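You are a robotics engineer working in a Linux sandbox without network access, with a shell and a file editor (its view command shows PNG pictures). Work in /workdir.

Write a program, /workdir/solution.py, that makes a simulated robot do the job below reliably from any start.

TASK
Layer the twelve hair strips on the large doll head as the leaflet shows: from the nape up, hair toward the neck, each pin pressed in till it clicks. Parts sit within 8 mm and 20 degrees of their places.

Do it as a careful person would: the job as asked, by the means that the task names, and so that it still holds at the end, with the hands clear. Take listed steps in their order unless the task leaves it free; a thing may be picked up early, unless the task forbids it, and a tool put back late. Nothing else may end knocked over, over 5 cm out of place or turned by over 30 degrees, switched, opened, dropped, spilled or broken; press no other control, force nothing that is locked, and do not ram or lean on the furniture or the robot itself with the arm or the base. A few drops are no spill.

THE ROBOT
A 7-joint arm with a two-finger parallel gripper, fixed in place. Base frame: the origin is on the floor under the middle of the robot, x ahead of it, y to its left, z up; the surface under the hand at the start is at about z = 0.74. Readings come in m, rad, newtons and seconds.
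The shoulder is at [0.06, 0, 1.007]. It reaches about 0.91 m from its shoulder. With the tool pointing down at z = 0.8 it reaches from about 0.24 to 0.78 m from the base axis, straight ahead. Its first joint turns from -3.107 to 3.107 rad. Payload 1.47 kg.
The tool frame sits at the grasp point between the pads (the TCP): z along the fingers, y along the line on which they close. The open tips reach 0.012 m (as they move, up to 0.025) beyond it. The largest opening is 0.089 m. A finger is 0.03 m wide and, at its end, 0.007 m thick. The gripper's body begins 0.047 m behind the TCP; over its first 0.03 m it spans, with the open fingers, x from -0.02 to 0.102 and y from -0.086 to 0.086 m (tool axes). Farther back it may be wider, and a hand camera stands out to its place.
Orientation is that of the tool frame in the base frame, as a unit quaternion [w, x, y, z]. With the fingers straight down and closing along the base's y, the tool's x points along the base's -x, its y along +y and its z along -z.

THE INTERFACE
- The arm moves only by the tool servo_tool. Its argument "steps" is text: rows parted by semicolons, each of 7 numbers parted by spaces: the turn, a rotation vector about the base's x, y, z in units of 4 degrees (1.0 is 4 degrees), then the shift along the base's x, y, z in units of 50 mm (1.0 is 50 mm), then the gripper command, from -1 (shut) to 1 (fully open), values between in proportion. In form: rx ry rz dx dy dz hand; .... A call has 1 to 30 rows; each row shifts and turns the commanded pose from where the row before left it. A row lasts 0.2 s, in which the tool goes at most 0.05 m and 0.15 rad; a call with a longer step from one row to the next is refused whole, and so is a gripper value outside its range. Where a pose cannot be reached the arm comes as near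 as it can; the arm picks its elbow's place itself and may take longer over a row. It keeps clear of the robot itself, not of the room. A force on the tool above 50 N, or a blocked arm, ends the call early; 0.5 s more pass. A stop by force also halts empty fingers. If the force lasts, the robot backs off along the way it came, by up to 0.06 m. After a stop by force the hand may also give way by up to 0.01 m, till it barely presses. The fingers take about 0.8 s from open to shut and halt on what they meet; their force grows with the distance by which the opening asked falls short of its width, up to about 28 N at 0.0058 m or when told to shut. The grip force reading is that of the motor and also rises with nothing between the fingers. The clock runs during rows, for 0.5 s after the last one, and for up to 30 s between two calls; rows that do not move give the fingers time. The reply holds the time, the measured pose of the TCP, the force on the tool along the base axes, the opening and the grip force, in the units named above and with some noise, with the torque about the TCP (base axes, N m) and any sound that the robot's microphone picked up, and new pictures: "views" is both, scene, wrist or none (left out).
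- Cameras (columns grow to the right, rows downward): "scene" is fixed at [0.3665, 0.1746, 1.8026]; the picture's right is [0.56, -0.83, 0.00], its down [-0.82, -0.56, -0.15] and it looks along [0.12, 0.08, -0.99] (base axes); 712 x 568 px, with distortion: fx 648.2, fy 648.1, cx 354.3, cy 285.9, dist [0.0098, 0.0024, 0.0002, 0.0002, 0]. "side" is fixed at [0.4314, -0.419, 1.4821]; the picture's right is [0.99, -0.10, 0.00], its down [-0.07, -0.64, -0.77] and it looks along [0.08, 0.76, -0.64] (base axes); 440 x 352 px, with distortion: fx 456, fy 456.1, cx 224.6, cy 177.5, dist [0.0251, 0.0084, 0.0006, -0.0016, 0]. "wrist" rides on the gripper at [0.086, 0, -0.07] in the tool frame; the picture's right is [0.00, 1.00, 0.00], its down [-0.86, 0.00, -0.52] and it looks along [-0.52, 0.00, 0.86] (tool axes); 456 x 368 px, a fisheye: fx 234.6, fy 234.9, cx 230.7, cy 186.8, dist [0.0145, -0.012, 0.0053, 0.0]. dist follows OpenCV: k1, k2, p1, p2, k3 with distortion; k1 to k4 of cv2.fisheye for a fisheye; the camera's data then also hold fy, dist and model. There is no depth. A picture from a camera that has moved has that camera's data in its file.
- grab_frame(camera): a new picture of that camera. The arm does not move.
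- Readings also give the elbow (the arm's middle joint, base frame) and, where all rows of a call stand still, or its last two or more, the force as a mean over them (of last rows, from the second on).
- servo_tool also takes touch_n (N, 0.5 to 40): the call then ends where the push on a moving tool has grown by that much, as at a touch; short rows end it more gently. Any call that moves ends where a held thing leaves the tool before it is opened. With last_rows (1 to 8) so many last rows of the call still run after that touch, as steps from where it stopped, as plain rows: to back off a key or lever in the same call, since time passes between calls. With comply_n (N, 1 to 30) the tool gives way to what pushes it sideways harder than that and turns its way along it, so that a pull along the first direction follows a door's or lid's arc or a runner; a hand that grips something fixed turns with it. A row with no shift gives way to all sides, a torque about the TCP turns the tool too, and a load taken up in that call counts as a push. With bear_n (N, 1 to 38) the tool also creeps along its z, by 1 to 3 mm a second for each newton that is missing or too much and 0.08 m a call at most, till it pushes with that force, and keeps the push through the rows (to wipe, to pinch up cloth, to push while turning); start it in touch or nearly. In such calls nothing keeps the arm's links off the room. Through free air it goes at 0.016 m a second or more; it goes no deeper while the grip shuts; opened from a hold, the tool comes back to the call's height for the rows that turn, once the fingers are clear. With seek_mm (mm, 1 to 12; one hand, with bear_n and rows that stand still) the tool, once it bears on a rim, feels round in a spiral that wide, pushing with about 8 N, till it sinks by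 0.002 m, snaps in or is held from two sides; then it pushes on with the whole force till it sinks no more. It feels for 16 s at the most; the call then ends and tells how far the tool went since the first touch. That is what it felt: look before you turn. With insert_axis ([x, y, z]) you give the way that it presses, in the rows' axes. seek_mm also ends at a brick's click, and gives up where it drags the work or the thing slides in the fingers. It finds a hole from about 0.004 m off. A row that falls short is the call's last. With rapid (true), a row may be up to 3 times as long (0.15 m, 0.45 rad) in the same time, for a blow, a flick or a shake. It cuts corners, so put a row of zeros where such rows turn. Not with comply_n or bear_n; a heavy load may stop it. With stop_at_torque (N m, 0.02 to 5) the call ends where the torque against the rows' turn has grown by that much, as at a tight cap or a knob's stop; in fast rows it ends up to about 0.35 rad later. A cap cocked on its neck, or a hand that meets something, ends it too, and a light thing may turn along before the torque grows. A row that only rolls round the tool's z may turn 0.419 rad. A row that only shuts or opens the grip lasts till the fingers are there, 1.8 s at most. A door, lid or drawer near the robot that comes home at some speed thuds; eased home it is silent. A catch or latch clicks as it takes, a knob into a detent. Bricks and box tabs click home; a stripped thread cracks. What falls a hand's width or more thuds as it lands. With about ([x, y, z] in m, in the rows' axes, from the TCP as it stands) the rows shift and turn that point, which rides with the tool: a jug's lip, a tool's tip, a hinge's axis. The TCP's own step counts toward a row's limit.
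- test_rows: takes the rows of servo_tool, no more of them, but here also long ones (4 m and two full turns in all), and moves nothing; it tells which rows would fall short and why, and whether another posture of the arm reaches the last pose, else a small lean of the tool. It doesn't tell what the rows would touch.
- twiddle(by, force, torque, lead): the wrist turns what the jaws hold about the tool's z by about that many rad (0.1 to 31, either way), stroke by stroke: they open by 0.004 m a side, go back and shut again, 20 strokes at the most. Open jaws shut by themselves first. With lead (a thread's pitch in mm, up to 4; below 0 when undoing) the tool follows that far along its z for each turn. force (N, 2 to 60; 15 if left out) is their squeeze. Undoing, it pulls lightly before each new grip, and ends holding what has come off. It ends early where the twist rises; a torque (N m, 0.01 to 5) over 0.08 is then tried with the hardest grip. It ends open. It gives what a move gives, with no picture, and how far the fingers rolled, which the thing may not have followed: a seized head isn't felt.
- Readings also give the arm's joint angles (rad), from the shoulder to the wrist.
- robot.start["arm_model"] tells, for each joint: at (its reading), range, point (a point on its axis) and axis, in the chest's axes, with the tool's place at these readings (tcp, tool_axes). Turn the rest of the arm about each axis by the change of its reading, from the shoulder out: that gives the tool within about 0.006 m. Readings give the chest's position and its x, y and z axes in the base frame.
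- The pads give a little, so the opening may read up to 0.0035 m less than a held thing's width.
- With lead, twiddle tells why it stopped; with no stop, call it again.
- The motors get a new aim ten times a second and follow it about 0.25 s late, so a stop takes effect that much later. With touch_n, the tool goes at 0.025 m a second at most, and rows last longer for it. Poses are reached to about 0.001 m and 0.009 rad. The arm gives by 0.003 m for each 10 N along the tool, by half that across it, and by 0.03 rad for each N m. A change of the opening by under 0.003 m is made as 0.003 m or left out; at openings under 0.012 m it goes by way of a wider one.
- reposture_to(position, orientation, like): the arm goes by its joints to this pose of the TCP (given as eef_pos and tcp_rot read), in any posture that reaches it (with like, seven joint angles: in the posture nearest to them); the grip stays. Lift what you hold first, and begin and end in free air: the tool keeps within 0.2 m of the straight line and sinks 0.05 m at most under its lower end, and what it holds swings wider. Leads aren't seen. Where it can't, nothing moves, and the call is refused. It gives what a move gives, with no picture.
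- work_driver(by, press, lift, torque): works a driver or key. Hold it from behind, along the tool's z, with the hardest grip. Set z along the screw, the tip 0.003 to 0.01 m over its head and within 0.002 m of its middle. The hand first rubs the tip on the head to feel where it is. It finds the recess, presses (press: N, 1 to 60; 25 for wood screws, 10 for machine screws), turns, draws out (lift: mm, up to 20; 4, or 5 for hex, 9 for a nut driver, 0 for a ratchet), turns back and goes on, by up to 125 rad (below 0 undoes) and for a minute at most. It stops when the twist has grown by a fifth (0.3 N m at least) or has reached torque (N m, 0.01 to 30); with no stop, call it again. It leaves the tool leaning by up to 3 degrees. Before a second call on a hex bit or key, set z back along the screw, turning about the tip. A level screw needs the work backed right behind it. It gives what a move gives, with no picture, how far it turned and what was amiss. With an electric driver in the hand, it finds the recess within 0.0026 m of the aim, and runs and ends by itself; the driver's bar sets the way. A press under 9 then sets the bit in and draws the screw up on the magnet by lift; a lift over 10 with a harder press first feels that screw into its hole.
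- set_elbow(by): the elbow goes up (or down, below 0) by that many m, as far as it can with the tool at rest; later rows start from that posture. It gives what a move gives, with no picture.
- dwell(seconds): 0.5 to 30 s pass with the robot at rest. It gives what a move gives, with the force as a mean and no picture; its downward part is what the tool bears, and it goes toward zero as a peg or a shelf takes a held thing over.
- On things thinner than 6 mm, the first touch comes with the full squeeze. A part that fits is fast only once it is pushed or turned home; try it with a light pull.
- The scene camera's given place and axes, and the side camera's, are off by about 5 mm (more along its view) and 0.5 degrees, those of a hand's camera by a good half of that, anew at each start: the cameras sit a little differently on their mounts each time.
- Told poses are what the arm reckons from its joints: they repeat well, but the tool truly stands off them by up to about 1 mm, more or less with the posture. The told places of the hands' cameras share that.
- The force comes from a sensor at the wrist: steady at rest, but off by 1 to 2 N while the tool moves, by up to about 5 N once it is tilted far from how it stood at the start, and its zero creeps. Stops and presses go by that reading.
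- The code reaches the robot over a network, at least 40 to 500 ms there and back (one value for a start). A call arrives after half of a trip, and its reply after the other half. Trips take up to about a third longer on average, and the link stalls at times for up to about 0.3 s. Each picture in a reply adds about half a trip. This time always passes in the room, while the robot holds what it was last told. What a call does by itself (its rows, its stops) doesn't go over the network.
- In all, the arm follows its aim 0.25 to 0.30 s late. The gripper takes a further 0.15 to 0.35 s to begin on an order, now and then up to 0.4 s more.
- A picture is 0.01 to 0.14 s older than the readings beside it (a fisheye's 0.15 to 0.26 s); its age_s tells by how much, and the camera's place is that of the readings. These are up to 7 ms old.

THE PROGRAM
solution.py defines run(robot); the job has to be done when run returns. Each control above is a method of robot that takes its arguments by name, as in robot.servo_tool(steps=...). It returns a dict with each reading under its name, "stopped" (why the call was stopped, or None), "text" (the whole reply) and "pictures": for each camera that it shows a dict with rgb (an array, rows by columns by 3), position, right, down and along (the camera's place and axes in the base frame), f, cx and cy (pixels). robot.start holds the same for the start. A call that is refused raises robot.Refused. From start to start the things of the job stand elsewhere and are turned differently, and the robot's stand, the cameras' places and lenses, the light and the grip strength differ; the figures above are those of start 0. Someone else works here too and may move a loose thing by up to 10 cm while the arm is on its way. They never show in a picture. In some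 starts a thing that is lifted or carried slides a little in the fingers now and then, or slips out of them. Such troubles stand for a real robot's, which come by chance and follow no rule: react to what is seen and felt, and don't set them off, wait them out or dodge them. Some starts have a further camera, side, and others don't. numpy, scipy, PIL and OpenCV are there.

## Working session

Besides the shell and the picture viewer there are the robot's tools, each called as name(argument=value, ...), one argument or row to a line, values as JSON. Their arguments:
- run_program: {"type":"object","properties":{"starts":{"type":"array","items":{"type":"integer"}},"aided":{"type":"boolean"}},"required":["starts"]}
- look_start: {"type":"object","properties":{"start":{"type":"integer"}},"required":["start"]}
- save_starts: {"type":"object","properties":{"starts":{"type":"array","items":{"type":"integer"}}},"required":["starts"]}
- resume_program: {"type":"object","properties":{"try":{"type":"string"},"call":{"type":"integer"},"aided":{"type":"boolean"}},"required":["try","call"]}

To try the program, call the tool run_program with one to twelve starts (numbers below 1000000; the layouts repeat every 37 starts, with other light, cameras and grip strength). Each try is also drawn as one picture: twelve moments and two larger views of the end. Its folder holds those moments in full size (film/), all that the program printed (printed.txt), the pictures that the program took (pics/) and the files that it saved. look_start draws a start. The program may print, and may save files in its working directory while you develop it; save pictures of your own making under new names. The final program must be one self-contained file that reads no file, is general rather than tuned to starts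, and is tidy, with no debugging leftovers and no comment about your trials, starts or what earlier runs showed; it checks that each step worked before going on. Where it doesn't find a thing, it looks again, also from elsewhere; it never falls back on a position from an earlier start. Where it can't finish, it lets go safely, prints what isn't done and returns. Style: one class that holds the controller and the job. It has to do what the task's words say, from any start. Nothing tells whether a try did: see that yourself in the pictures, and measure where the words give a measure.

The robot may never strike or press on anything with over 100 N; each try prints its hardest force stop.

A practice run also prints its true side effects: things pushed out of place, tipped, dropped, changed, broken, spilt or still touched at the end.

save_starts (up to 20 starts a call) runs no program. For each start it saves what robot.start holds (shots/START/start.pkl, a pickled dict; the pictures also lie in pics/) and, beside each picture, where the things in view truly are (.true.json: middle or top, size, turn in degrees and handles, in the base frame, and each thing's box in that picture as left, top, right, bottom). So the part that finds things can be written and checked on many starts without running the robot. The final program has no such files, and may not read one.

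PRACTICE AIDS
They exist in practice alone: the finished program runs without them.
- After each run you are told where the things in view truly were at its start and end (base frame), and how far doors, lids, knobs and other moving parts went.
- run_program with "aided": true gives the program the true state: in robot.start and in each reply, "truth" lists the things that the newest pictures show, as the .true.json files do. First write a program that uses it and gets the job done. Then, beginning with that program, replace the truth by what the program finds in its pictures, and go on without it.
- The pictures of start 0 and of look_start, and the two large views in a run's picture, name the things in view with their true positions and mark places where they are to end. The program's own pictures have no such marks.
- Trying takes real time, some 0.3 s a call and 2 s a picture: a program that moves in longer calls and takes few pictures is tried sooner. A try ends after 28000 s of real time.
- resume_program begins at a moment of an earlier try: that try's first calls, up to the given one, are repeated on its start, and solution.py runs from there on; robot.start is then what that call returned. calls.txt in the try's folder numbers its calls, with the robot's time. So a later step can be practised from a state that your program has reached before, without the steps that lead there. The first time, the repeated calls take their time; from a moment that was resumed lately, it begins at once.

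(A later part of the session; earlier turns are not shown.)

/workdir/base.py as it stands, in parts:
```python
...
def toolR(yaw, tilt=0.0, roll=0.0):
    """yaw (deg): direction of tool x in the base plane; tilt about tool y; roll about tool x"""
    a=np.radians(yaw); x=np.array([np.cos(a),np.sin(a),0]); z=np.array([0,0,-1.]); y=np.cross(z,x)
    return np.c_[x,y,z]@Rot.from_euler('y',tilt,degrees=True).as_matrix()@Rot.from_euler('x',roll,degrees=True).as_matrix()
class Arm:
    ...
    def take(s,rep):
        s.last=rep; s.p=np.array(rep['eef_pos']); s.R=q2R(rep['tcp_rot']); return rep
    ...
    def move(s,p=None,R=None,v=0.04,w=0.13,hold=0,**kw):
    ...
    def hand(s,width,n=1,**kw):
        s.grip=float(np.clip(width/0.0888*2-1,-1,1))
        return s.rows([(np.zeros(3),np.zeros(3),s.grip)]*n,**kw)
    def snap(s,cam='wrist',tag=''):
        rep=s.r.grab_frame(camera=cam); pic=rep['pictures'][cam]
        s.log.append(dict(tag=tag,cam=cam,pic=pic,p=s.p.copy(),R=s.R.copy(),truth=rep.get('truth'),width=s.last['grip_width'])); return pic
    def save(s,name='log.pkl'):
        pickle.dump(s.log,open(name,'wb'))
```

run_program(
  starts=[1],
  aided=true,
)

```text
start 1: the program ran to its end; ended at 52 s after 41 calls; force stops 0; side effects: none; picture: runs/004_start1/film.png
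truly, at the start (base frame, m): pinned hair strip middle [0.483, 0.571, 0.751], turned -158.0 degrees; pinned hair strip middle [0.549, 0.516, 0.744], turned 61.0 degrees; pinned hair strip middle [0.449, 0.501, 0.748], turned -82.0 degrees; pinned hair strip middle [0.245, 0.475, 0.744], turned 130.0 degrees; pinned hair strip middle [0.329, 0.537, 0.744], turned 174.0 degrees; pinned hair strip middle [0.267, 0.352, 0.744], turned 67.0 degrees; pinned hair strip middle [0.65, 0.321, 0.75], turned 156.0 degrees; pinned hair strip middle [0.437, 0.248, 0.744], turned 75.0 degrees; pinned hair strip middle [0.416, 0.181, 0.744], turned 35.0 degrees; pinned hair strip middle [0.518, 0.166, 0.744], turned 107.0 degrees; pinned hair strip middle [0.593, 0.426, 0.744], turned 175.0 degrees; pinned hair strip middle [0.538, 0.363, 0.744], turned 162.0 degrees; doll eye box middle [0.187, 0.499, 0.748], turned 39.0 degrees; teal mailer right front ear middle [0.046, 0.631, 0.741], turned to -0.0 degrees (shut 90.0, open 0.0); lace card middle [0.264, 0.578, 0.748], turned 48.0 degrees; teal mailer right inner wall middle [0.179, 0.634, 0.741], turned to 0.0 degrees (shut 90.0, open 0.0)
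truly, at the end (base frame, m): pinned hair strip middle [0.483, 0.571, 0.751], turned -158.0 degrees; pinned hair strip middle [0.549, 0.516, 0.744], turned 61.0 degrees; pinned hair strip middle [0.449, 0.501, 0.748], turned -82.0 degrees; pinned hair strip middle [0.245, 0.475, 0.744], turned 130.0 degrees; pinned hair strip middle [0.329, 0.537, 0.744], turned 174.0 degrees; pinned hair strip middle [0.267, 0.352, 0.744], turned 67.0 degrees; pinned hair strip middle [0.65, 0.321, 0.75], turned 156.0 degrees; pinned hair strip middle [0.437, 0.248, 0.744], turned 75.0 degrees; pinned hair strip middle [0.416, 0.181, 0.744], turned 35.0 degrees; pinned hair strip middle [0.518, 0.166, 0.744], turned 107.0 degrees; pinned hair strip middle [0.593, 0.426, 0.744], turned 175.0 degrees; lace card middle [0.264, 0.578, 0.748], turned 48.0 degrees; doll eye box middle [0.187, 0.498, 0.748], turned 39.0 degrees; leaflet middle [0.67, 0.597, 0.873], turned -45.0 degrees; doll hairbrush middle [0.354, 0.665, 0.748], turned 43.0 degrees; teal mailer right inner wall middle [0.179, 0.634, 0.741], turned to 0.0 degrees (shut 90.0, open 0.0)
truly, parts that move: teal mailer right front ear turns from 90 (shut) to 0 (open) degrees: -0 at the start, -0 to -0 on the way, -0 at the end; teal mailer right inner wall turns from 90 (shut) to 0 (open) degrees: 0 at the start, 0 to 0 on the way, 0 at the end; teal mailer right wall top turns from 90 (shut) to 0 (open) degrees: 0 at the start, 0 to 0 on the way, 0 at the end

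tcp_rot: [0.0, 0.0, 1.0, 0.0]
wrist_force: [0.2, 0.2, 0.1]
moment: [-0.03, 0.02, 0.01]
grip_width: 0.0888
grip_force: 0.0
joint angles: [1.37, 0.15, -0.18, 1.909, 0.031, 1.084, -1.962]
elbow: [0.088, 0.091, 1.2889]
joints allow a turn about the tool's z of: [5.061, -1.047]
chest position: [0.0, -0.0, 1.0069]
chest axes: [[1.0, 0.0, 0.0], [0.0, 1.0, 0.0], [0.0, 0.0, 1.0]]
clock: 5.7
eef_pos: [0.2458, 0.4747, 0.7839]
tcp_rot: [0.0, 0.0, 1.0, 0.0]
wrist_force: [0.0, 0.1, 0.3]
mean force: [0.08, 0.31, -0.13]
moment: [-0.01, 0.0, 0.0]
grip_width: 0.0888
grip_force: 0.1
joint angles: [1.368, 0.412, -0.175, 2.08, 0.115, 0.658, -2.025]
elbow: [0.1018, 0.1599, 1.2551]
joints allow a turn about the tool's z of: [3.84, -1.745]
chest position: [0.0, -0.0, 1.0069]
chest axes: [[1.0, 0.0, 0.0], [0.0, 1.0, 0.0], [0.0, 0.0, 1.0]]
dict_keys(['stopped', 'text', 'clock', 'eef_pos', 'tcp_rot', 'wrist_force', 'mean force', 'moment', 'grip_width', 'grip_force', 'joint angles', 'elbow', "joints allow a turn about the tool's z of", 'chest position', 'chest axes', 'truth', 'pictures'])
dict_keys(['stopped', 'text', 'taken', 'truth', 'pictures']) taken
180 -15 None [0.2644 0.4755 0.7839] [1.573, 0.419, -0.349, 2.142, -0.216, 0.529, -1.702] [-0.9659  0.     -0.2588]
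180 25 None [0.2636 0.4746 0.7717] [1.035, 0.597, -0.01, 1.805, 0.438, 1.025, -2.403] [-0.9063  0.      0.4226]
225 -15 None [0.2585 0.4879 0.7842] [1.312, 0.37, -0.117, 2.239, -0.248, 0.302, -2.487] [-0.683  -0.683  -0.2588]
225 25 None [0.2573 0.4887 0.7716] [1.065, 0.768, 0.08, 1.487, 0.093, 1.304, -2.831] [-0.6409 -0.6409  0.4226]
270 -15 None [0.2445 0.4941 0.7848] [0.37, 0.534, 0.782, 2.204, -0.689, 0.379, -3.054] [-0.     -0.9659 -0.2588]
270 25 None [0.2455 0.4933 0.7729] [0.712, 0.951, 0.794, 1.443, -0.679, 1.487, -3.067] [-0.     -0.9063  0.4226]
315 -15 None [0.2381 0.4801 0.805 ] [-0.019, 1.623, 1.688, 2.021, -1.557, 1.588, -3.056] [ 0.683  -0.683  -0.2588]
315 25 None [0.2383 0.4794 0.8038] [-0.017, 1.599, 1.674, 2.018, -1.541, 1.576, -3.056] [ 0.6409 -0.6409  0.4226]
135 -15 None [0.26   0.4608 0.7852] [0.173, 1.489, 1.606, 1.881, -1.562, 1.833, -0.312] [-0.683   0.683  -0.2588]
135 25 None [0.2574 0.4614 0.7708] [-0.297, 1.766, 1.559, 2.112, -1.511, 1.285, -0.571] [-0.6409  0.6409  0.4226]
90 -15 None [0.2454 0.455  0.7848] [0.187, 1.388, 1.522, 1.785, -1.3, 1.726, 0.389] [ 0.      0.9659 -0.2588]
90 25 None [0.2434 0.4577 0.7715] [-0.342, 1.595, 1.464, 2.347, -1.864, 1.122, 0.487] [0.     0.9063 0.4226]
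```

```bash
cd /workdir && ls runs/004_start1 runs/004_start1/*/ && head -c 3500 runs/004_start1/printed.txt; cat runs/004_start1/calls.txt | head -20
```

```text
runs/004_start1:
calls.txt
film
film.png
log.pkl
pics
printed.txt
solution.py

runs/004_start1/film/:
00_0s.png
01_6s.png
02_11s.png
03_11s.png
04_18s.png
05_24s.png
06_34s.png
07_40s.png
08_47s.png
09_47s.png
10_52s.png
11_52s.png

runs/004_start1/pics/:
000_scene.json
000_scene.png
000_side.json
000_side.png
000_wrist.json
000_wrist.png
002_wrist.json
002_wrist.png
004_wrist.json
004_wrist.png
005_wrist.json
005_wrist.png
007_wrist.json
007_wrist.png
009_wrist.json
009_wrist.png
013_wrist.json
013_wrist.png
015_wrist.json
015_wrist.png
019_wrist.json
019_wrist.png
021_wrist.json
021_wrist.png
025_wrist.json
025_wrist.png
027_wrist.json
027_wrist.png
031_wrist.json
031_wrist.png
033_wrist.json
033_wrist.png
037_wrist.json
037_wrist.png
039_wrist.json
039_wrist.png
044_wrist.json
044_wrist.png
046_wrist.json
046_wrist.png
047_scene.json
047_scene.png
048_side.json
048_side.png
[{'name': 'pinned hair strip', 'centre': [0.483, 0.571, 0.751], 'size': [0.028, 0.046, 0.021], 'yaw': -158.0, 'tilt': 2, 'foot_top_z': [0.74, 0.762]}, {'name': 'pinned hair strip', 'centre': [0.549, 0.516, 0.744], 'size': [0.028, 0.046, 0.021], 'yaw': 61.0, 'tilt': 18, 'foot_top_z': [0.727, 0.762]}, {'name': 'pinned hair strip', 'centre': [0.449, 0.501, 0.748], 'size': [0.028, 0.046, 0.021], 'yaw': -82.0, 'tilt': 47, 'foot_top_z': [0.73, 0.766]}, {'name': 'pinned hair strip', 'centre': [0.245, 0.475, 0.744], 'size': [0.028, 0.046, 0.021], 'yaw': 130.0, 'tilt': 18, 'foot_top_z': [0.727, 0.762]}, {'name': 'pinned hair strip', 'centre': [0.329, 0.537, 0.744], 'size': [0.028, 0.046, 0.021], 'yaw': 174.0, 'tilt': 18, 'foot_top_z': [0.727, 0.762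]}, {'name': 'pinned hair strip', 'centre': [0.267, 0.352, 0.744], 'size': [0.028, 0.046, 0.021], 'yaw': 67.0, 'tilt': 18, 'foot_top_z': [0.727, 0.762]}, {'name': 'pinned hair strip', 'centre': [0.65, 0.321, 0.75], 'size': [0.028, 0.046, 0.021], 'yaw': 156.0, 'tilt': 60, 'foot_top_z': [0.731, 0.768]}, {'name': 'pinned hair strip', 'centre': [0.437, 0.248, 0.744], 'size': [0.028, 0.046, 0.021], 'yaw': 75.0, 'tilt': 18, 'foot_top_z': [0.727, 0.762]}, {'name': 'pinned hair strip', 'centre': [0.416, 0.181, 0.744], 'size': [0.028, 0.046, 0.021], 'yaw': 35.0, 'tilt': 18, 'foot_top_z': [0.727, 0.762]}, {'name': 'pinned hair strip', 'centre': [0.518, 0.166, 0.744], 'size': [0.028, 0.046, 0.021], 'yaw': 107.0, 'tilt': 18, 'foot_top_z': [0.727, 0.762]}, {'name': 'pinned hair strip', 'centre': [0.593, 0.426, 0.744], 'size': [0.028, 0.046, 0.021], 'yaw': 175.0, 'tilt': 18, 'foot_top_z': [0.727, 0.762]}, {'name': 'pinned hair strip', 'centre': [0.538, 0.363, 0.744], 'size': [0.028, 0.046, 0.021], 'yaw': 162.0, 'tilt': 18, 'foot_top_z': [0.727, 0.762]}, {'name': 'doll eye box', 'centre': [0.187, 0.499, 0.748], 'size': [0.052, 0.04, 0.016], 'yaw': 39.0, 'tilt': 0, 'foot_top_z': [0.74, 0.756]}, {'name': 'teal mailer right front ear', 'centre': [0.046, 0.631, 0.741], 'handles': [[0.064, 0.618, 0.741]], 'moves': 'turns', 'axis': [-0.71, -0.71, 0.0], 'pivot': [0.025, 0.649, 0.741], 'now': -0.0, 'shut_open': [90.0, 0.0]}, {'name': 'lace card', 'centre': [0.264, 0.578, 0.748], 'size': [0.076, 0.044, 0.016], 'yaw': 48.0, 'tilt': 0, 'foot_top_z': [0.74, 0.756]}, {'name': 'teal mailer right inner wall', 'centre': [0.179, 0.634, 0.741], 'handles': [[0.199, 0.614, 0.741]], 'moves': 'turns', 'axis': [-0.71, -0.71, 0.0], 'pivot': [0.154, 0.66, 0.741], 'now': 0.0, 'shut_open': [90.0, 0.0]}]
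/workdir/runs/004_start1 ['.link', 'solution.py', 'printed.txt', 'pics']
clock: 2.8
eef_pos: [0.244, 0.4759, 0.9505]
tcp_rot: [0.0, 0.0, 1.0, 0.0]
wrist_force: [0.2, 0.2, 0.1]
moment: [-0.03, 0.02, 0.01]
grip_width: 0.0888
grip_force: 0.0
joint angles: [1.37, 0.15, -0.18, 1.909, 0.031, 1.084, -1.962]
elbow: [0.088, 0.091, 1.2889]
joints allow a turn about the tool's z of: [5.061, -1.047]
chest position: [0.0, -0.0, 1.0069]
chest axes: [[1.0, 0.0, 0.0], [0.0, 1.0, 0.0], [0.0, 0.0, 1.0]]
clock: 5.7
eef_pos: [0.2458, 0.4747, 0.7839]
tcp_rot: [0.0, 0.0, 1.0, 0.0]
wrist_force: [0.0, 0.1, 0.3]
mean force: [0.08, 0.31, -0.13]
moment: [-0.01, 0.0, 0.0]
grip_width: 0.0888
grip_force: 0.1
joint angles: [1.368, 0.412, -0.175, 2.08, 0.115, 0.658, -2.025]
elbow: [0.1018, 0.1599, 1.2551]
joints allow a turn about the tool's z of: [3.84, -1.745]
chest position: [0.0, -0.0, 1.0069]
chest axes: [[1.0, 0.0, 0.0], [0.0, 1.0, 0.0], [0.0, 0.0, 1.0]]
dict_keys(['sto1 2.8 s servo_tool
2 5.7 s servo_tool
3 5.8 s grab_frame
4 6.0 s grab_frame
5 7.5 s servo_tool
6 7.6 s grab_frame
7 9.7 s servo_tool
8 9.8 s grab_frame
9 11.3 s servo_tool
10 13.6 s servo_tool
11 13.7 s grab_frame
12 15.8 s servo_tool
13 15.9 s grab_frame
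14 18.2 s servo_tool
15 20.6 s servo_tool
16 20.7 s grab_frame
17 22.8 s servo_tool
18 22.9 s grab_frame
19 24.4 s servo_tool
20 26.7 s servo_tool
```

View /workdir/runs/004_start1/film.png

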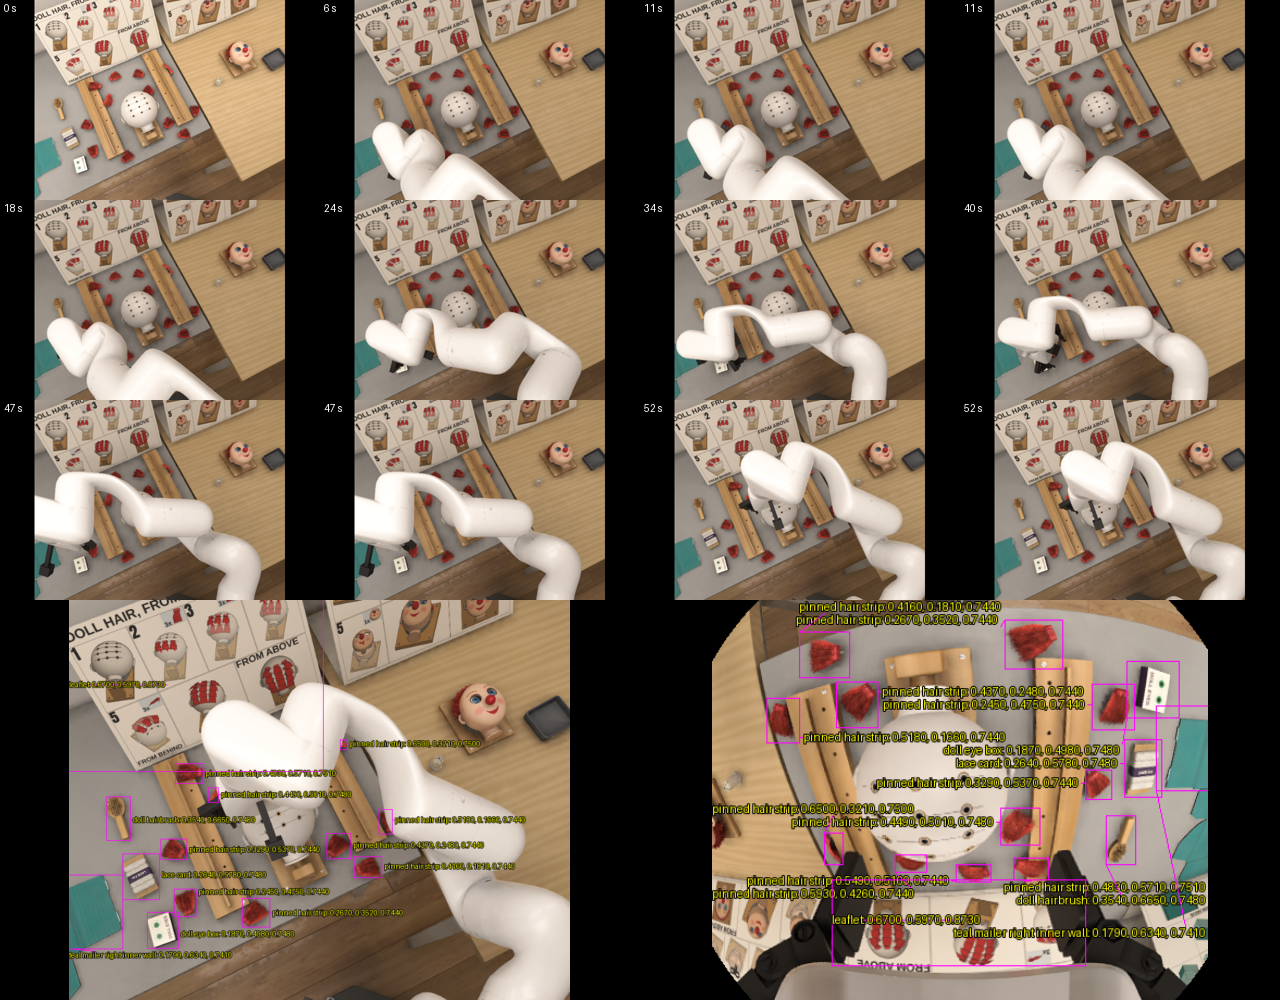

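```bash
cd /workdir && cat > mont.py <<'E'
import sys,cv2,numpy as np
def mont(ims,cols,out,s=1):
    ims=[cv2.resize(i,None,fx=s,fy=s,interpolation=cv2.INTER_CUBIC) if s!=1 else i for i in ims]
    h=max(i.shape[0] for i in ims); w=max(i.shape[1] for i in ims)
    rows=(len(ims)+cols-1)//cols; M=np.zeros((rows*h,cols*w,3),np.uint8)
    for k,i in enumerate(ims): M[k//cols*h:k//cols*h+i.shape[0],k%cols*w:k%cols*w+i.shape[1]]=i
    cv2.imwrite(out,M)
if __name__=='__main__':
    mont([cv2.imread(f) for f in sys.argv[4:]],int(sys.argv[2]),sys.argv[1],float(sys.argv[3]))
E
python3 mont.py v/a.png 4 1 runs/004_start1/pics/0{05,07,09,13,15,19,21,25,31,33,37,39,44,46}_wrist.png
```

```text
(no output)
```

View /workdir/v/a.png

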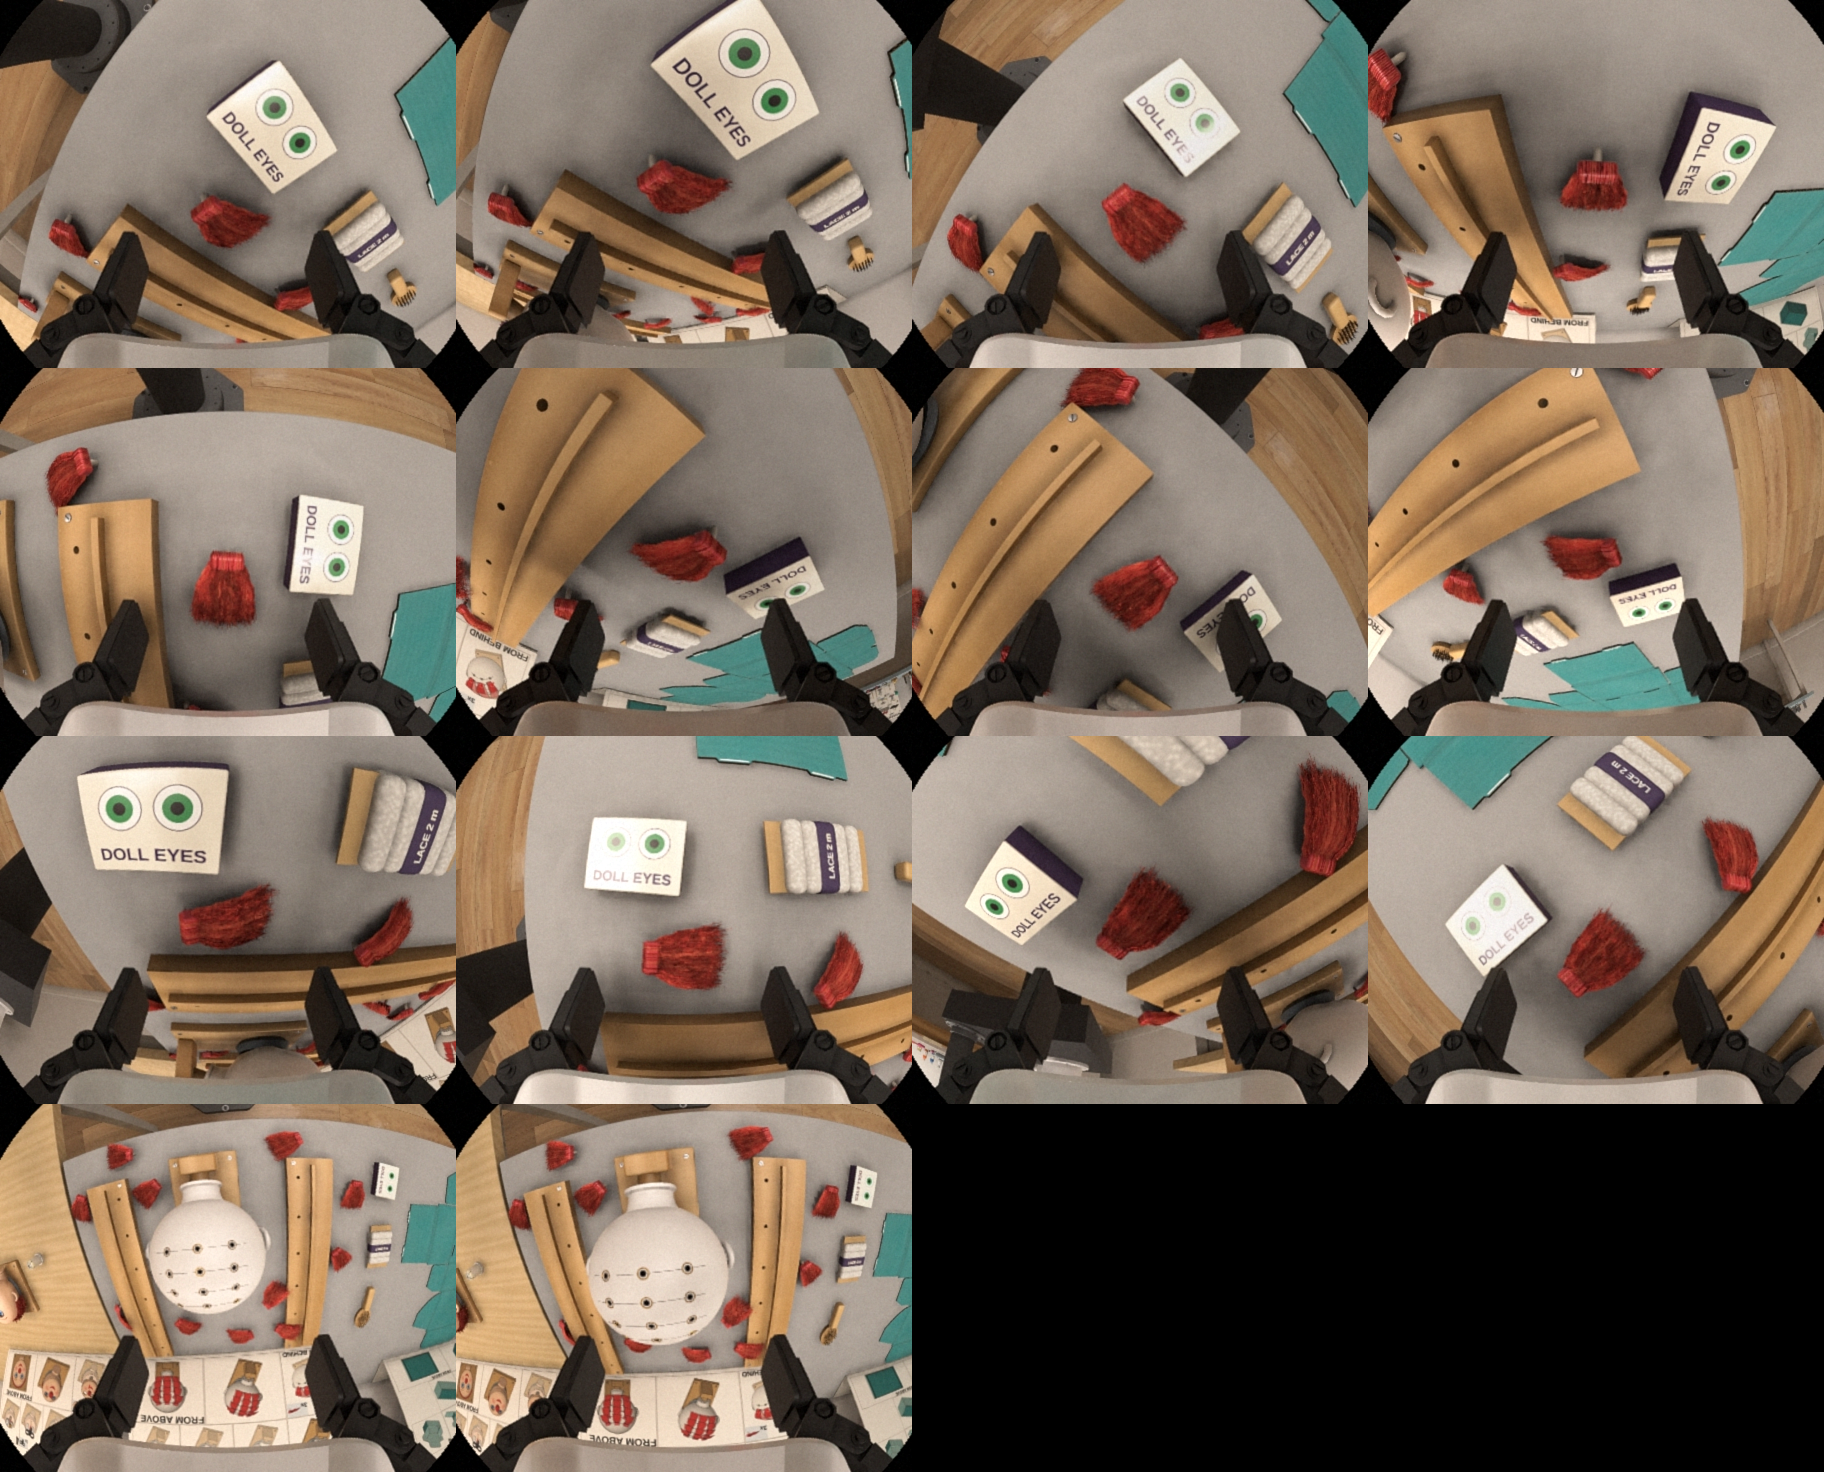

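```bash
cd /workdir && cat > geo.py <<'E'
import numpy as np, cv2, pickle, json
from scipy.spatial.transform import Rotation as Rot
np.set_printoptions(precision=4, suppress=True, linewidth=160)
class Cam:
    def __init__(s,pic):
        s.rgb=pic.get('rgb'); s.o=np.array(pic['position'],float)
        M=np.c_[pic['right'],pic['down'],pic['along']].astype(float); U,_,V=np.linalg.svd(M); s.R=U@V
        s.f=np.array([pic['f'],pic.get('fy',pic['f'])]); s.c=np.array([pic['cx'],pic['cy']]); s.d=np.array(pic.get('dist',[0]*5),float); s.fish=pic.get('model')=='fisheye'
    def proj(s,P):
        q=(np.asarray(P,float)-s.o)@s.R; d=s.d
        if s.fish:
            r=np.hypot(q[...,0],q[...,1])+1e-12; t=np.arctan2(r,q[...,2]); t2=t*t
            k=t*(1+t2*(d[0]+t2*(d[1]+t2*(d[2]+t2*d[3]))))/r
            return q[...,:2]*k[...,None]*s.f+s.c
        x=q[...,0]/q[...,2]; y=q[...,1]/q[...,2]; r2=x*x+y*y; k=1+r2*(d[0]+r2*(d[1]+r2*d[4]))
        return np.stack([x*k+2*d[2]*x*y+d[3]*(r2+2*x*x),y*k+d[2]*(r2+2*y*y)+2*d[3]*x*y],-1)*s.f+s.c
    def ray(s,uv):
        m=(np.asarray(uv,float)-s.c)/s.f; d=s.d
        if s.fish:
            r=np.hypot(m[...,0],m[...,1])+1e-12; t=r.copy()
            for _ in range(6): t2=t*t; t=r/(1+t2*(d[0]+t2*(d[1]+t2*(d[2]+t2*d[3]))))
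            v=np.concatenate([m*(np.sin(t)/r)[...,None],np.cos(t)[...,None]],-1)
        else:
            x=m.copy()
            for _ in range(5):
                r2=(x*x).sum(-1); k=1+r2*(d[0]+r2*(d[1]+r2*d[4])); a,b=x[...,0],x[...,1]
                x=(m-np.stack([2*d[2]*a*b+d[3]*(r2+2*a*a),d[2]*(r2+2*b*b)+2*d[3]*a*b],-1))/k[...,None]
            v=np.concatenate([x,np.ones_like(x[...,:1])],-1); v/=np.linalg.norm(v,axis=-1,keepdims=True)
        return v@s.R.T
    def onz(s,uv,z):
        v=s.ray(uv); return s.o+v*((z-s.o[2])/v[...,2])[...,None]
    def view(s,c,half=0.035,n=450,up=(0,0,1)):
        a=np.asarray(c)-s.o; a/=np.linalg.norm(a); r=np.cross(a,up); r/=np.linalg.norm(r); d=np.cross(a,r)
        g=np.linspace(-half,half,n); P=np.asarray(c)+g[None,:,None]*r+g[:,None,None]*d
        uv=s.proj(P).astype(np.float32)
        return cv2.remap(s.rgb[...,::-1].copy(),uv[...,0],uv[...,1],cv2.INTER_CUBIC),(r,d)
    def ortho(s,c,half,n,yaw=0):
        a=np.radians(yaw); r=np.array([np.cos(a),np.sin(a),0]); d=np.array([np.sin(a),-np.cos(a),0])
        g=np.linspace(-half,half,n); P=np.asarray(c)+g[None,:,None]*r+g[:,None,None]*d
        uv=s.proj(P).astype(np.float32)
        return cv2.remap(s.rgb[...,::-1].copy(),uv[...,0],uv[...,1],cv2.INTER_CUBIC)
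def load(path):
    j=json.load(open(path.replace('.png','.json'))); j['rgb']=cv2.imread(path)[...,::-1].copy(); return Cam(j)
def tri(cams,uvs):
    A=np.zeros((3,3)); b=np.zeros(3)
    for c,uv in zip(cams,uvs):
        v=c.ray(uv); M=np.eye(3)-np.outer(v,v); A+=M; b+=M@c.o
    return np.linalg.solve(A,b)
E
python3 - <<'E'
from geo import *; from mont import mont
c=np.array([0.245,0.475,0.748])
ims=[load(f'runs/004_start1/pics/0{k}_wrist.png').view(c)[0] for k in '05 07 09 13 15 19 21 25 31 33 37 39'.split()]
ims=[(255*(i/255.)**0.7).astype(np.uint8) for i in ims]
mont(ims,4,'v/a.png')
E
```

```text
(no output)
```

View /workdir/v/a.png

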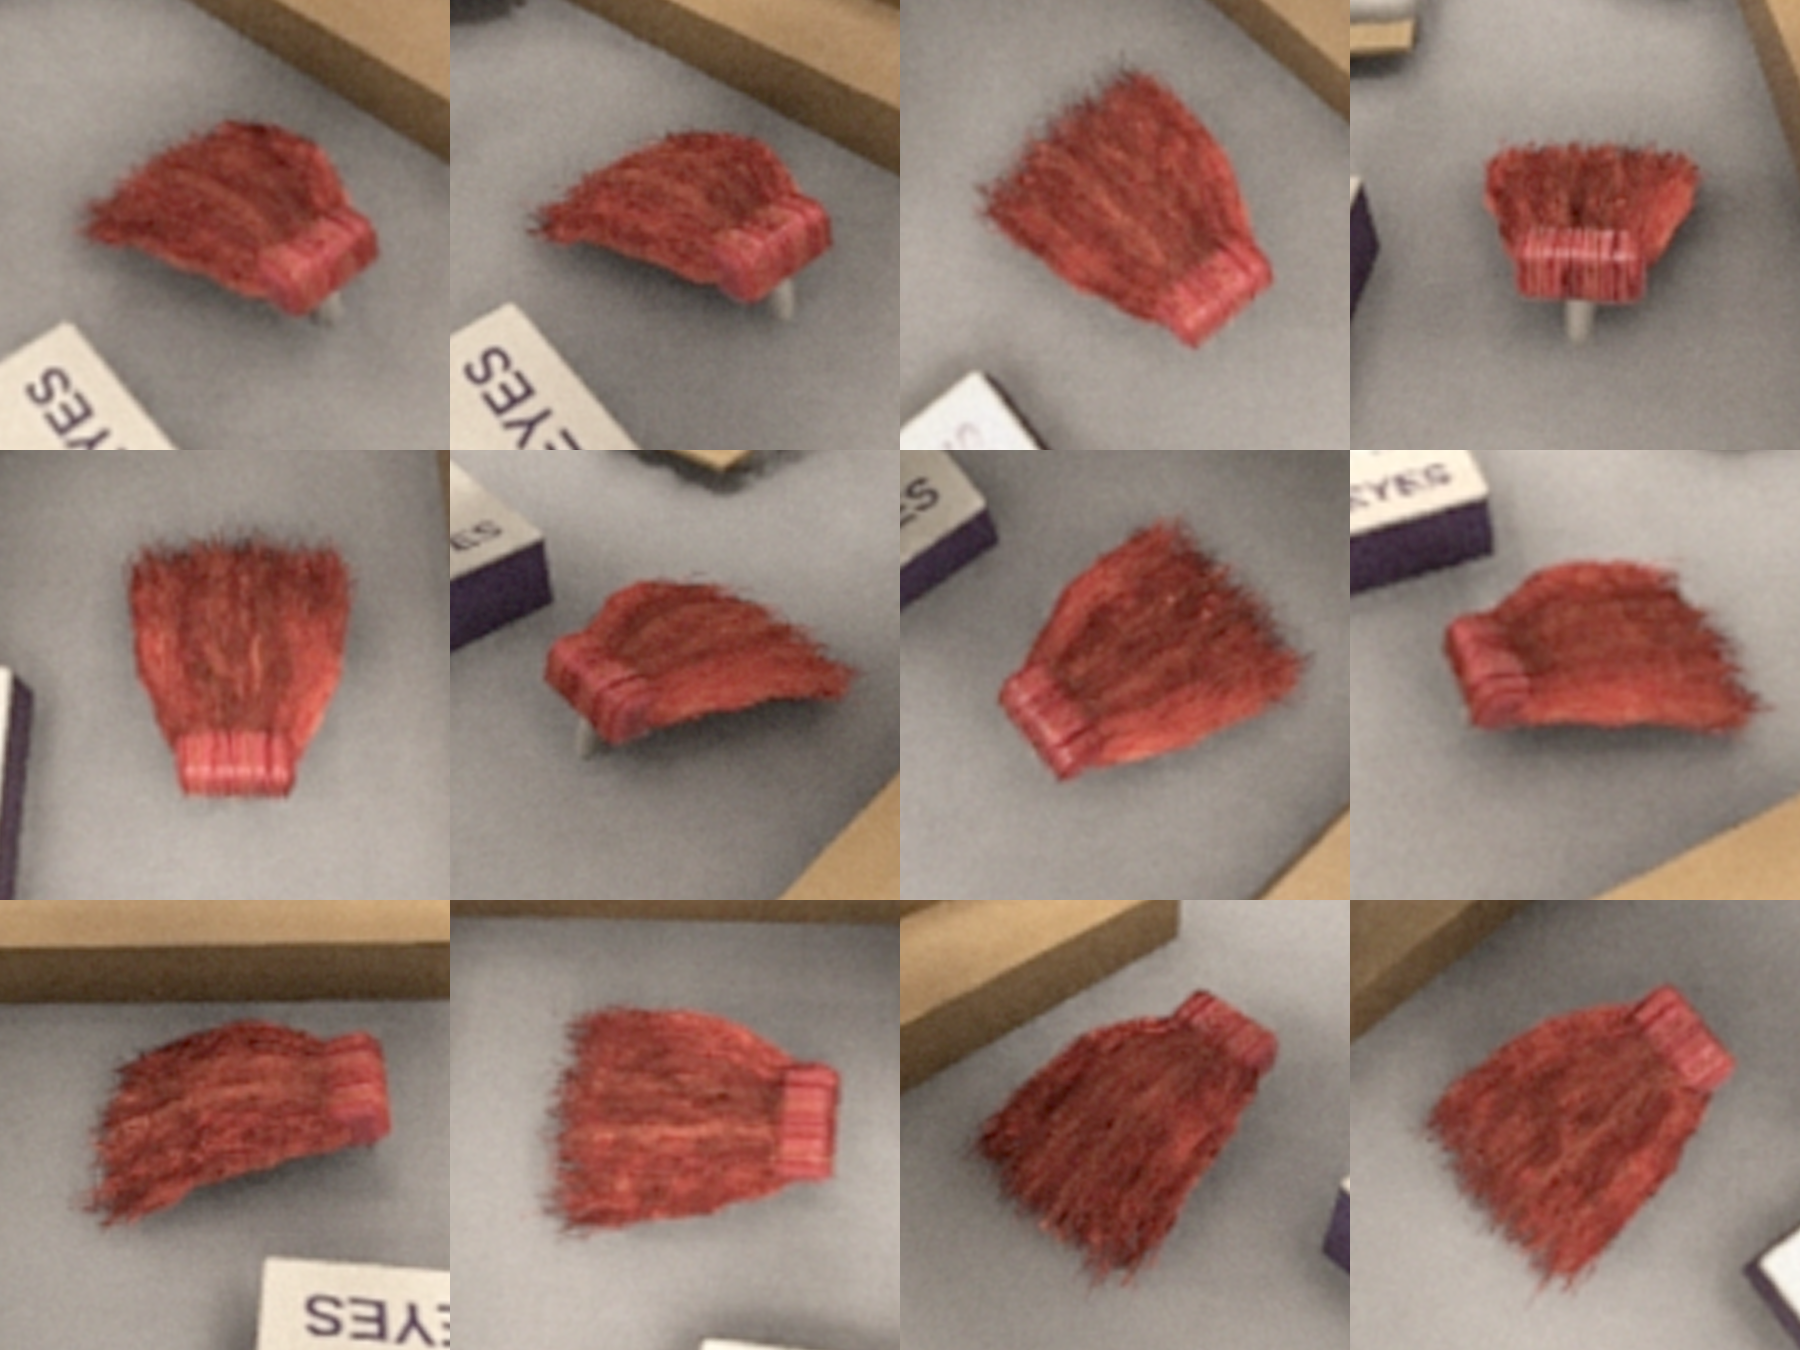

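```bash
cd /workdir && cat >> base.py <<'E'
class Kin:
    def __init__(s,start):
        m=start['arm_model']; s.q0=np.array(m['at']); s.lim=np.array(m['range']); C=np.array(start['chest axes']).T; o=np.array(start['chest position'])
        s.pt=np.array(m['point'])@C.T+o; s.ax=np.array(m['axis'])@C.T; s.ax/=np.linalg.norm(s.ax,axis=1,keepdims=True)
        s.tcp=C@np.array(m['tcp'])+o; U,_,V=np.linalg.svd(C@np.array(m['tool_axes']).T); s.R0=U@V
    def fk(s,q):
        R=np.eye(3); t=np.zeros(3); P=[];A=[]
        for i in range(7):
            P.append(R@s.pt[i]+t); A.append(R@s.ax[i])
            Q=Rot.from_rotvec(s.ax[i]*(q[i]-s.q0[i])).as_matrix()
            t=t+R@(s.pt[i]-Q@s.pt[i]); R=R@Q
        return R@s.tcp+t,R@s.R0,np.array(P),np.array(A)
    def ik(s,p,R,q=None):
        if q is None:
            az=np.arctan2(p[1],p[0]-0.06); yaw=np.arctan2(R[1,0],R[0,0])
            q=np.array([az,0.3,0,1.7,0,1.1,(az-yaw+np.pi)%(2*np.pi)-np.pi])
        q=np.array(q,float)
        for it in range(100):
            t,Q,P,A=s.fk(q); e=np.r_[p-t,0.3*Rot.from_matrix(R@Q.T).as_rotvec()]
            J=np.r_[np.cross(A,t-P).T,0.3*A.T]; Ji=J.T@np.linalg.inv(J@J.T+1e-4*np.eye(6))
            n=np.zeros(7); n[2]=-0.5*q[2]
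            dq=Ji@e+(np.eye(7)-Ji@J)@n*(it<80); dq*=min(1,0.3/(abs(dq).max()+1e-9)); q=np.clip(q+dq,s.lim[:,0],s.lim[:,1])
        return q,np.linalg.norm(e)
def Rq(R):
    q=Rot.from_matrix(R).as_quat(); return [float(q[3]),float(q[0]),float(q[1]),float(q[2])]
def look(c,d,yaw,tilt,roll=0):
    R=toolR(yaw,tilt,roll); al=R@np.array([-0.5165,0,0.8562]); return np.asarray(c)-al*d-R@np.array([0.086,0,-0.07]),R
E
cat > body.py <<'E'
def run(robot):
    a=Arm(robot); K=Kin(robot.start)
    def err(p,R): return (a.p-p)*1000, np.degrees(Rot.from_matrix(a.R@R.T).as_rotvec())
    def rp(p,R):
        q,e=K.ik(np.array(p),R); t=a.last['clock']
        try:
            r=a.take(robot.reposture_to(position=list(map(float,p)),orientation=Rq(R),like=list(map(float,q))))
        except robot.Refused as x: print('refused',x); return
        print('rp',q,e,r['joint angles'],r['stopped'],r['clock']-t,*err(p,R))
    c=np.array([0.43,0.36,0.87])
    rp([0.40,0.33,1.05],toolR(45)); print(a.last['text'])
    for i in range(3):
        a.hand(0.0888,n=3); print('still',a.p,a.last['tcp_rot'])
    for yaw,tilt,roll,d in [(45,31,0,0.22),(45,10,0,0.22),(45,45,0,0.2),(90,31,0,0.2),(135,15,0,0.2),(180,31,0,0.2),(0,31,0,0.2),(-45,15,0,0.2),(-90,31,0,0.2),(45,31,25,0.2),(45,31,-25,0.2),(45,31,0,0.32),(45,31,0,0.16)]:
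        p,R=look(c,d,yaw,tilt,roll)
        r=a.move(p,R,hold=1); print(yaw,tilt,roll,r['stopped'],r['joint angles'],*err(p,R),(K.fk(r['joint angles'])[0]-a.p)*1000)
        if np.linalg.norm(a.p-p)<0.01:
            r=a.move(p,R,hold=1); print('   again',*err(p,R))
        a.snap(tag='head')
    a.move([0.40,0.33,1.05],toolR(45))
    rp([0.32,0.42,0.95],toolR(45))
    # finger tips
    rp([0.51,0.44,0.95],toolR(45))
    a.move([0.515,0.445,0.79],toolR(45))
    for w in (0.0888,0.06,0.04,0.03,0.02,0.016,0.008,0.0):
        if w>0.05: continue
        a.hand(w); a.hand(w,n=2); a.snap(tag='w%g'%w)
        r=a.move([0.515,0.445,0.75],v=0.002,touch_n=3.0); print(w,r['grip_width'],r['stopped'],a.p,r['wrist_force'])
        r=a.take(robot.dwell(seconds=0.5)); print('    ',a.p,r.get('mean force'))
        a.move([0.515,0.445,0.775])
    print(a.last['text'])
    a.move([0.515,0.445,0.95])
    a.save()
E
cat base.py body.py > solution.py; python3 - <<'E'
from geo import *
c=load('shots/1/pics/000_scene.png')
for uv,z in [((297.7,303.5),0.89),((297.7,311),0.82),((250,240),0.74),((270,245),0.74)]: print(c.onz(np.array(uv),z))
E
```

```text
[0.4279 0.3585 0.89  ]
[0.4375 0.3673 0.82  ]
[0.5353 0.4827 0.74  ]
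[0.5376 0.4529 0.74  ]
```

```bash
cd /workdir && python3 - <<'E'
from geo import *
c=load('shots/1/pics/000_scene.png')
for uv,z in [((560,370),0.74),((522,232),0.74),((95,243),0.74),((362,130),0.74)]: print(c.onz(np.array(uv),z))
E
sed -i 's/rp(\[0.51,0.44,0.95\],toolR(45))/rp([0.40,0.33,1.05],toolR(45)); rp([0.56,-0.02,1.0],toolR(0))/; s/0.515,0.445/0.56,-0.02/g; s/rp(\[0.32,0.42,0.95\]/rp([0.28,0.42,1.0]/; s/a.move(\[0.56,-0.02,0.79\],toolR(45))/a.move([0.56,-0.02,0.79],toolR(0))/; s/if w>0.05: continue/pass/; s/a.move(\[0.56,-0.02,0.75\]/a.move([0.56,-0.02,0.745]/' body.py; cat base.py body.py > solution.py
```

```text
[0.4968 0.018  0.74  ]
[0.6748 0.119  0.74  ]
[0.4585 0.6896 0.74  ]
[0.7566 0.3896 0.74  ]
```

run_program(
  starts=[1],
)

```text
start 1: the program ran to its end; ended at 121 s after 97 calls; force stops 0; side effects: none; picture: runs/005_start1/film.png
truly, at the start (base frame, m): pinned hair strip middle [0.483, 0.571, 0.751], turned -158.0 degrees; pinned hair strip middle [0.549, 0.516, 0.744], turned 61.0 degrees; pinned hair strip middle [0.449, 0.501, 0.748], turned -82.0 degrees; pinned hair strip middle [0.245, 0.475, 0.744], turned 130.0 degrees; pinned hair strip middle [0.329, 0.537, 0.744], turned 174.0 degrees; pinned hair strip middle [0.267, 0.352, 0.744], turned 67.0 degrees; pinned hair strip middle [0.65, 0.321, 0.75], turned 156.0 degrees; pinned hair strip middle [0.437, 0.248, 0.744], turned 75.0 degrees; pinned hair strip middle [0.416, 0.181, 0.744], turned 35.0 degrees; pinned hair strip middle [0.518, 0.166, 0.744], turned 107.0 degrees; pinned hair strip middle [0.593, 0.426, 0.744], turned 175.0 degrees; pinned hair strip middle [0.538, 0.363, 0.744], turned 162.0 degrees; doll eye box middle [0.187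, 0.499, 0.748], turned 39.0 degrees; teal mailer right front ear middle [0.046, 0.631, 0.741], turned to -0.0 degrees (shut 90.0, open 0.0); lace card middle [0.264, 0.578, 0.748], turned 48.0 degrees; teal mailer right inner wall middle [0.179, 0.634, 0.741], turned to 0.0 degrees (shut 90.0, open 0.0)
truly, at the end (base frame, m): pinned hair strip middle [0.483, 0.571, 0.751], turned -158.0 degrees; pinned hair strip middle [0.549, 0.516, 0.744], turned 61.0 degrees; pinned hair strip middle [0.449, 0.501, 0.748], turned -82.0 degrees; pinned hair strip middle [0.245, 0.475, 0.744], turned 130.0 degrees; pinned hair strip middle [0.329, 0.537, 0.744], turned 174.0 degrees; pinned hair strip middle [0.267, 0.352, 0.744], turned 67.0 degrees; pinned hair strip middle [0.65, 0.321, 0.75], turned 156.0 degrees; pinned hair strip middle [0.437, 0.248, 0.744], turned 75.0 degrees; pinned hair strip middle [0.416, 0.181, 0.744], turned 35.0 degrees; pinned hair strip middle [0.518, 0.166, 0.744], turned 107.0 degrees; pinned hair strip middle [0.593, 0.426, 0.744], turned 175.0 degrees; pinned hair strip middle [0.538, 0.363, 0.744], turned 162.0 degrees; cracked eye middle [0.665, 0.113, 0.757], turned -45.0 degrees; face plate middle [0.792, 0.064, 0.818], turned -45.0 degrees; blue eye middle [0.786, 0.083, 0.804], turned -45.0 degrees; blue eye middle [0.811, 0.057, 0.804], turned -45.0 degrees
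truly, parts that move: teal mailer right front ear turns from 90 (shut) to 0 (open) degrees: -0 at the start, -0 to -0 on the way, -0 at the end; teal mailer right inner wall turns from 90 (shut) to 0 (open) degrees: 0 at the start, 0 to 0 on the way, 0 at the end
0.5 -0.3 -0.5] [ 0.3438 -0.1146  0.2292]
0.0888 0.0888 stopped in row 22: the force on the tool changed by as much as was asked; the commanded pose now lies on the row's line, as far along as the tool got [ 0.5607 -0.0195  0.7531] [0.0, 0.2, 0.5]
     [ 0.5608 -0.0196  0.7531] [0.08, 0.25, 0.25]
0.06 0.0599 stopped in row 9: the force on the tool changed by as much as was asked; the commanded pose now lies on the row's line, as far along as the tool got [ 0.5596 -0.0198  0.7617] [-0.1, 0.1, 0.8]
     [ 0.5597 -0.0198  0.7617] [0.03, 0.19, 0.51]
0.04 0.04 stopped in row 8: the force on the tool changed by as much as was asked; the commanded pose now lies on the row's line, as far along as the tool got [ 0.5606 -0.0202  0.7648] [0.2, 0.2, 0.4]
     [ 0.5605 -0.0202  0.7648] [0.27, 0.36, 0.34]
0.03 0.03 stopped in row 7: the force on the tool changed by as much as was asked; the commanded pose now lies on the row's line, as far along as the tool got [ 0.5598 -0.0201  0.7653] [-0.2, 0.4, 0.7]
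     [ 0.56   -0.0202  0.7653] [-0.01, 0.39, 0.5]
0.02 0.0199 stopped in row 7: the force on the tool changed by as much as was asked; the commanded pose now lies on the row's line, as far along as the tool got [ 0.5594 -0.0194  0.7658] [-0.1, 0.3, 0.7]
     [ 0.5594 -0.0194  0.7658] [-0.07, 0.22, 0.54]
0.016 0.016 stopped in row 7: the force on the tool changed by as much as was asked; the commanded pose now lies on the row's line, as far along as the tool got [ 0.5608 -0.0202  0.7658] [-0.3, 0.2, 0.8]
     [ 0.5608 -0.0203  0.7658] [-0.14, 0.21, 0.5]
0.008 0.0081 stopped in row 7: the force on the tool changed by as much as was asked; the commanded pose now lies on the row's line, as far along as the tool got [ 0.5596 -0.0199  0.7655] [-0.3, 0.3, 0.6]
     [ 0.5596 -0.0199  0.7655] [-0.19, 0.34, 0.31]
0.0 0.0 stopped in row 7: the force on the tool changed by as much as was asked; the commanded pose now lies on the row's line, as far along as the tool got [ 0.5597 -0.02    0.7647] [0.1, 0.2, 0.7]
     [ 0.5597 -0.02    0.7647] [0.07, 0.31, 0.53]
clock: 119.4
eef_pos: [0.5604, -0.0199, 0.7744]
tcp_rot: [0.004, 1.0, -0.003, -0.001]
wrist_force: [0.0, 0.3, 0.3]
moment: [-0.04, -0.01, 0.0]
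grip_width: 0.0
grip_force: 22.2
joint angles: [-0.016, 0.403, -0.021, 2.121, -0.002, 0.618, -0.03]
elbow: [0.223, -0.004, 1.2561]
joints allow a turn about the tool's z of: [3.84, -3.665]
chest position: [0.0, -0.0, 1.0069]
chest axes: [[1.0, 0.0, 0.0], [0.0, 1.0, 0.0], [0.0, 0.0, 1.0]]
```

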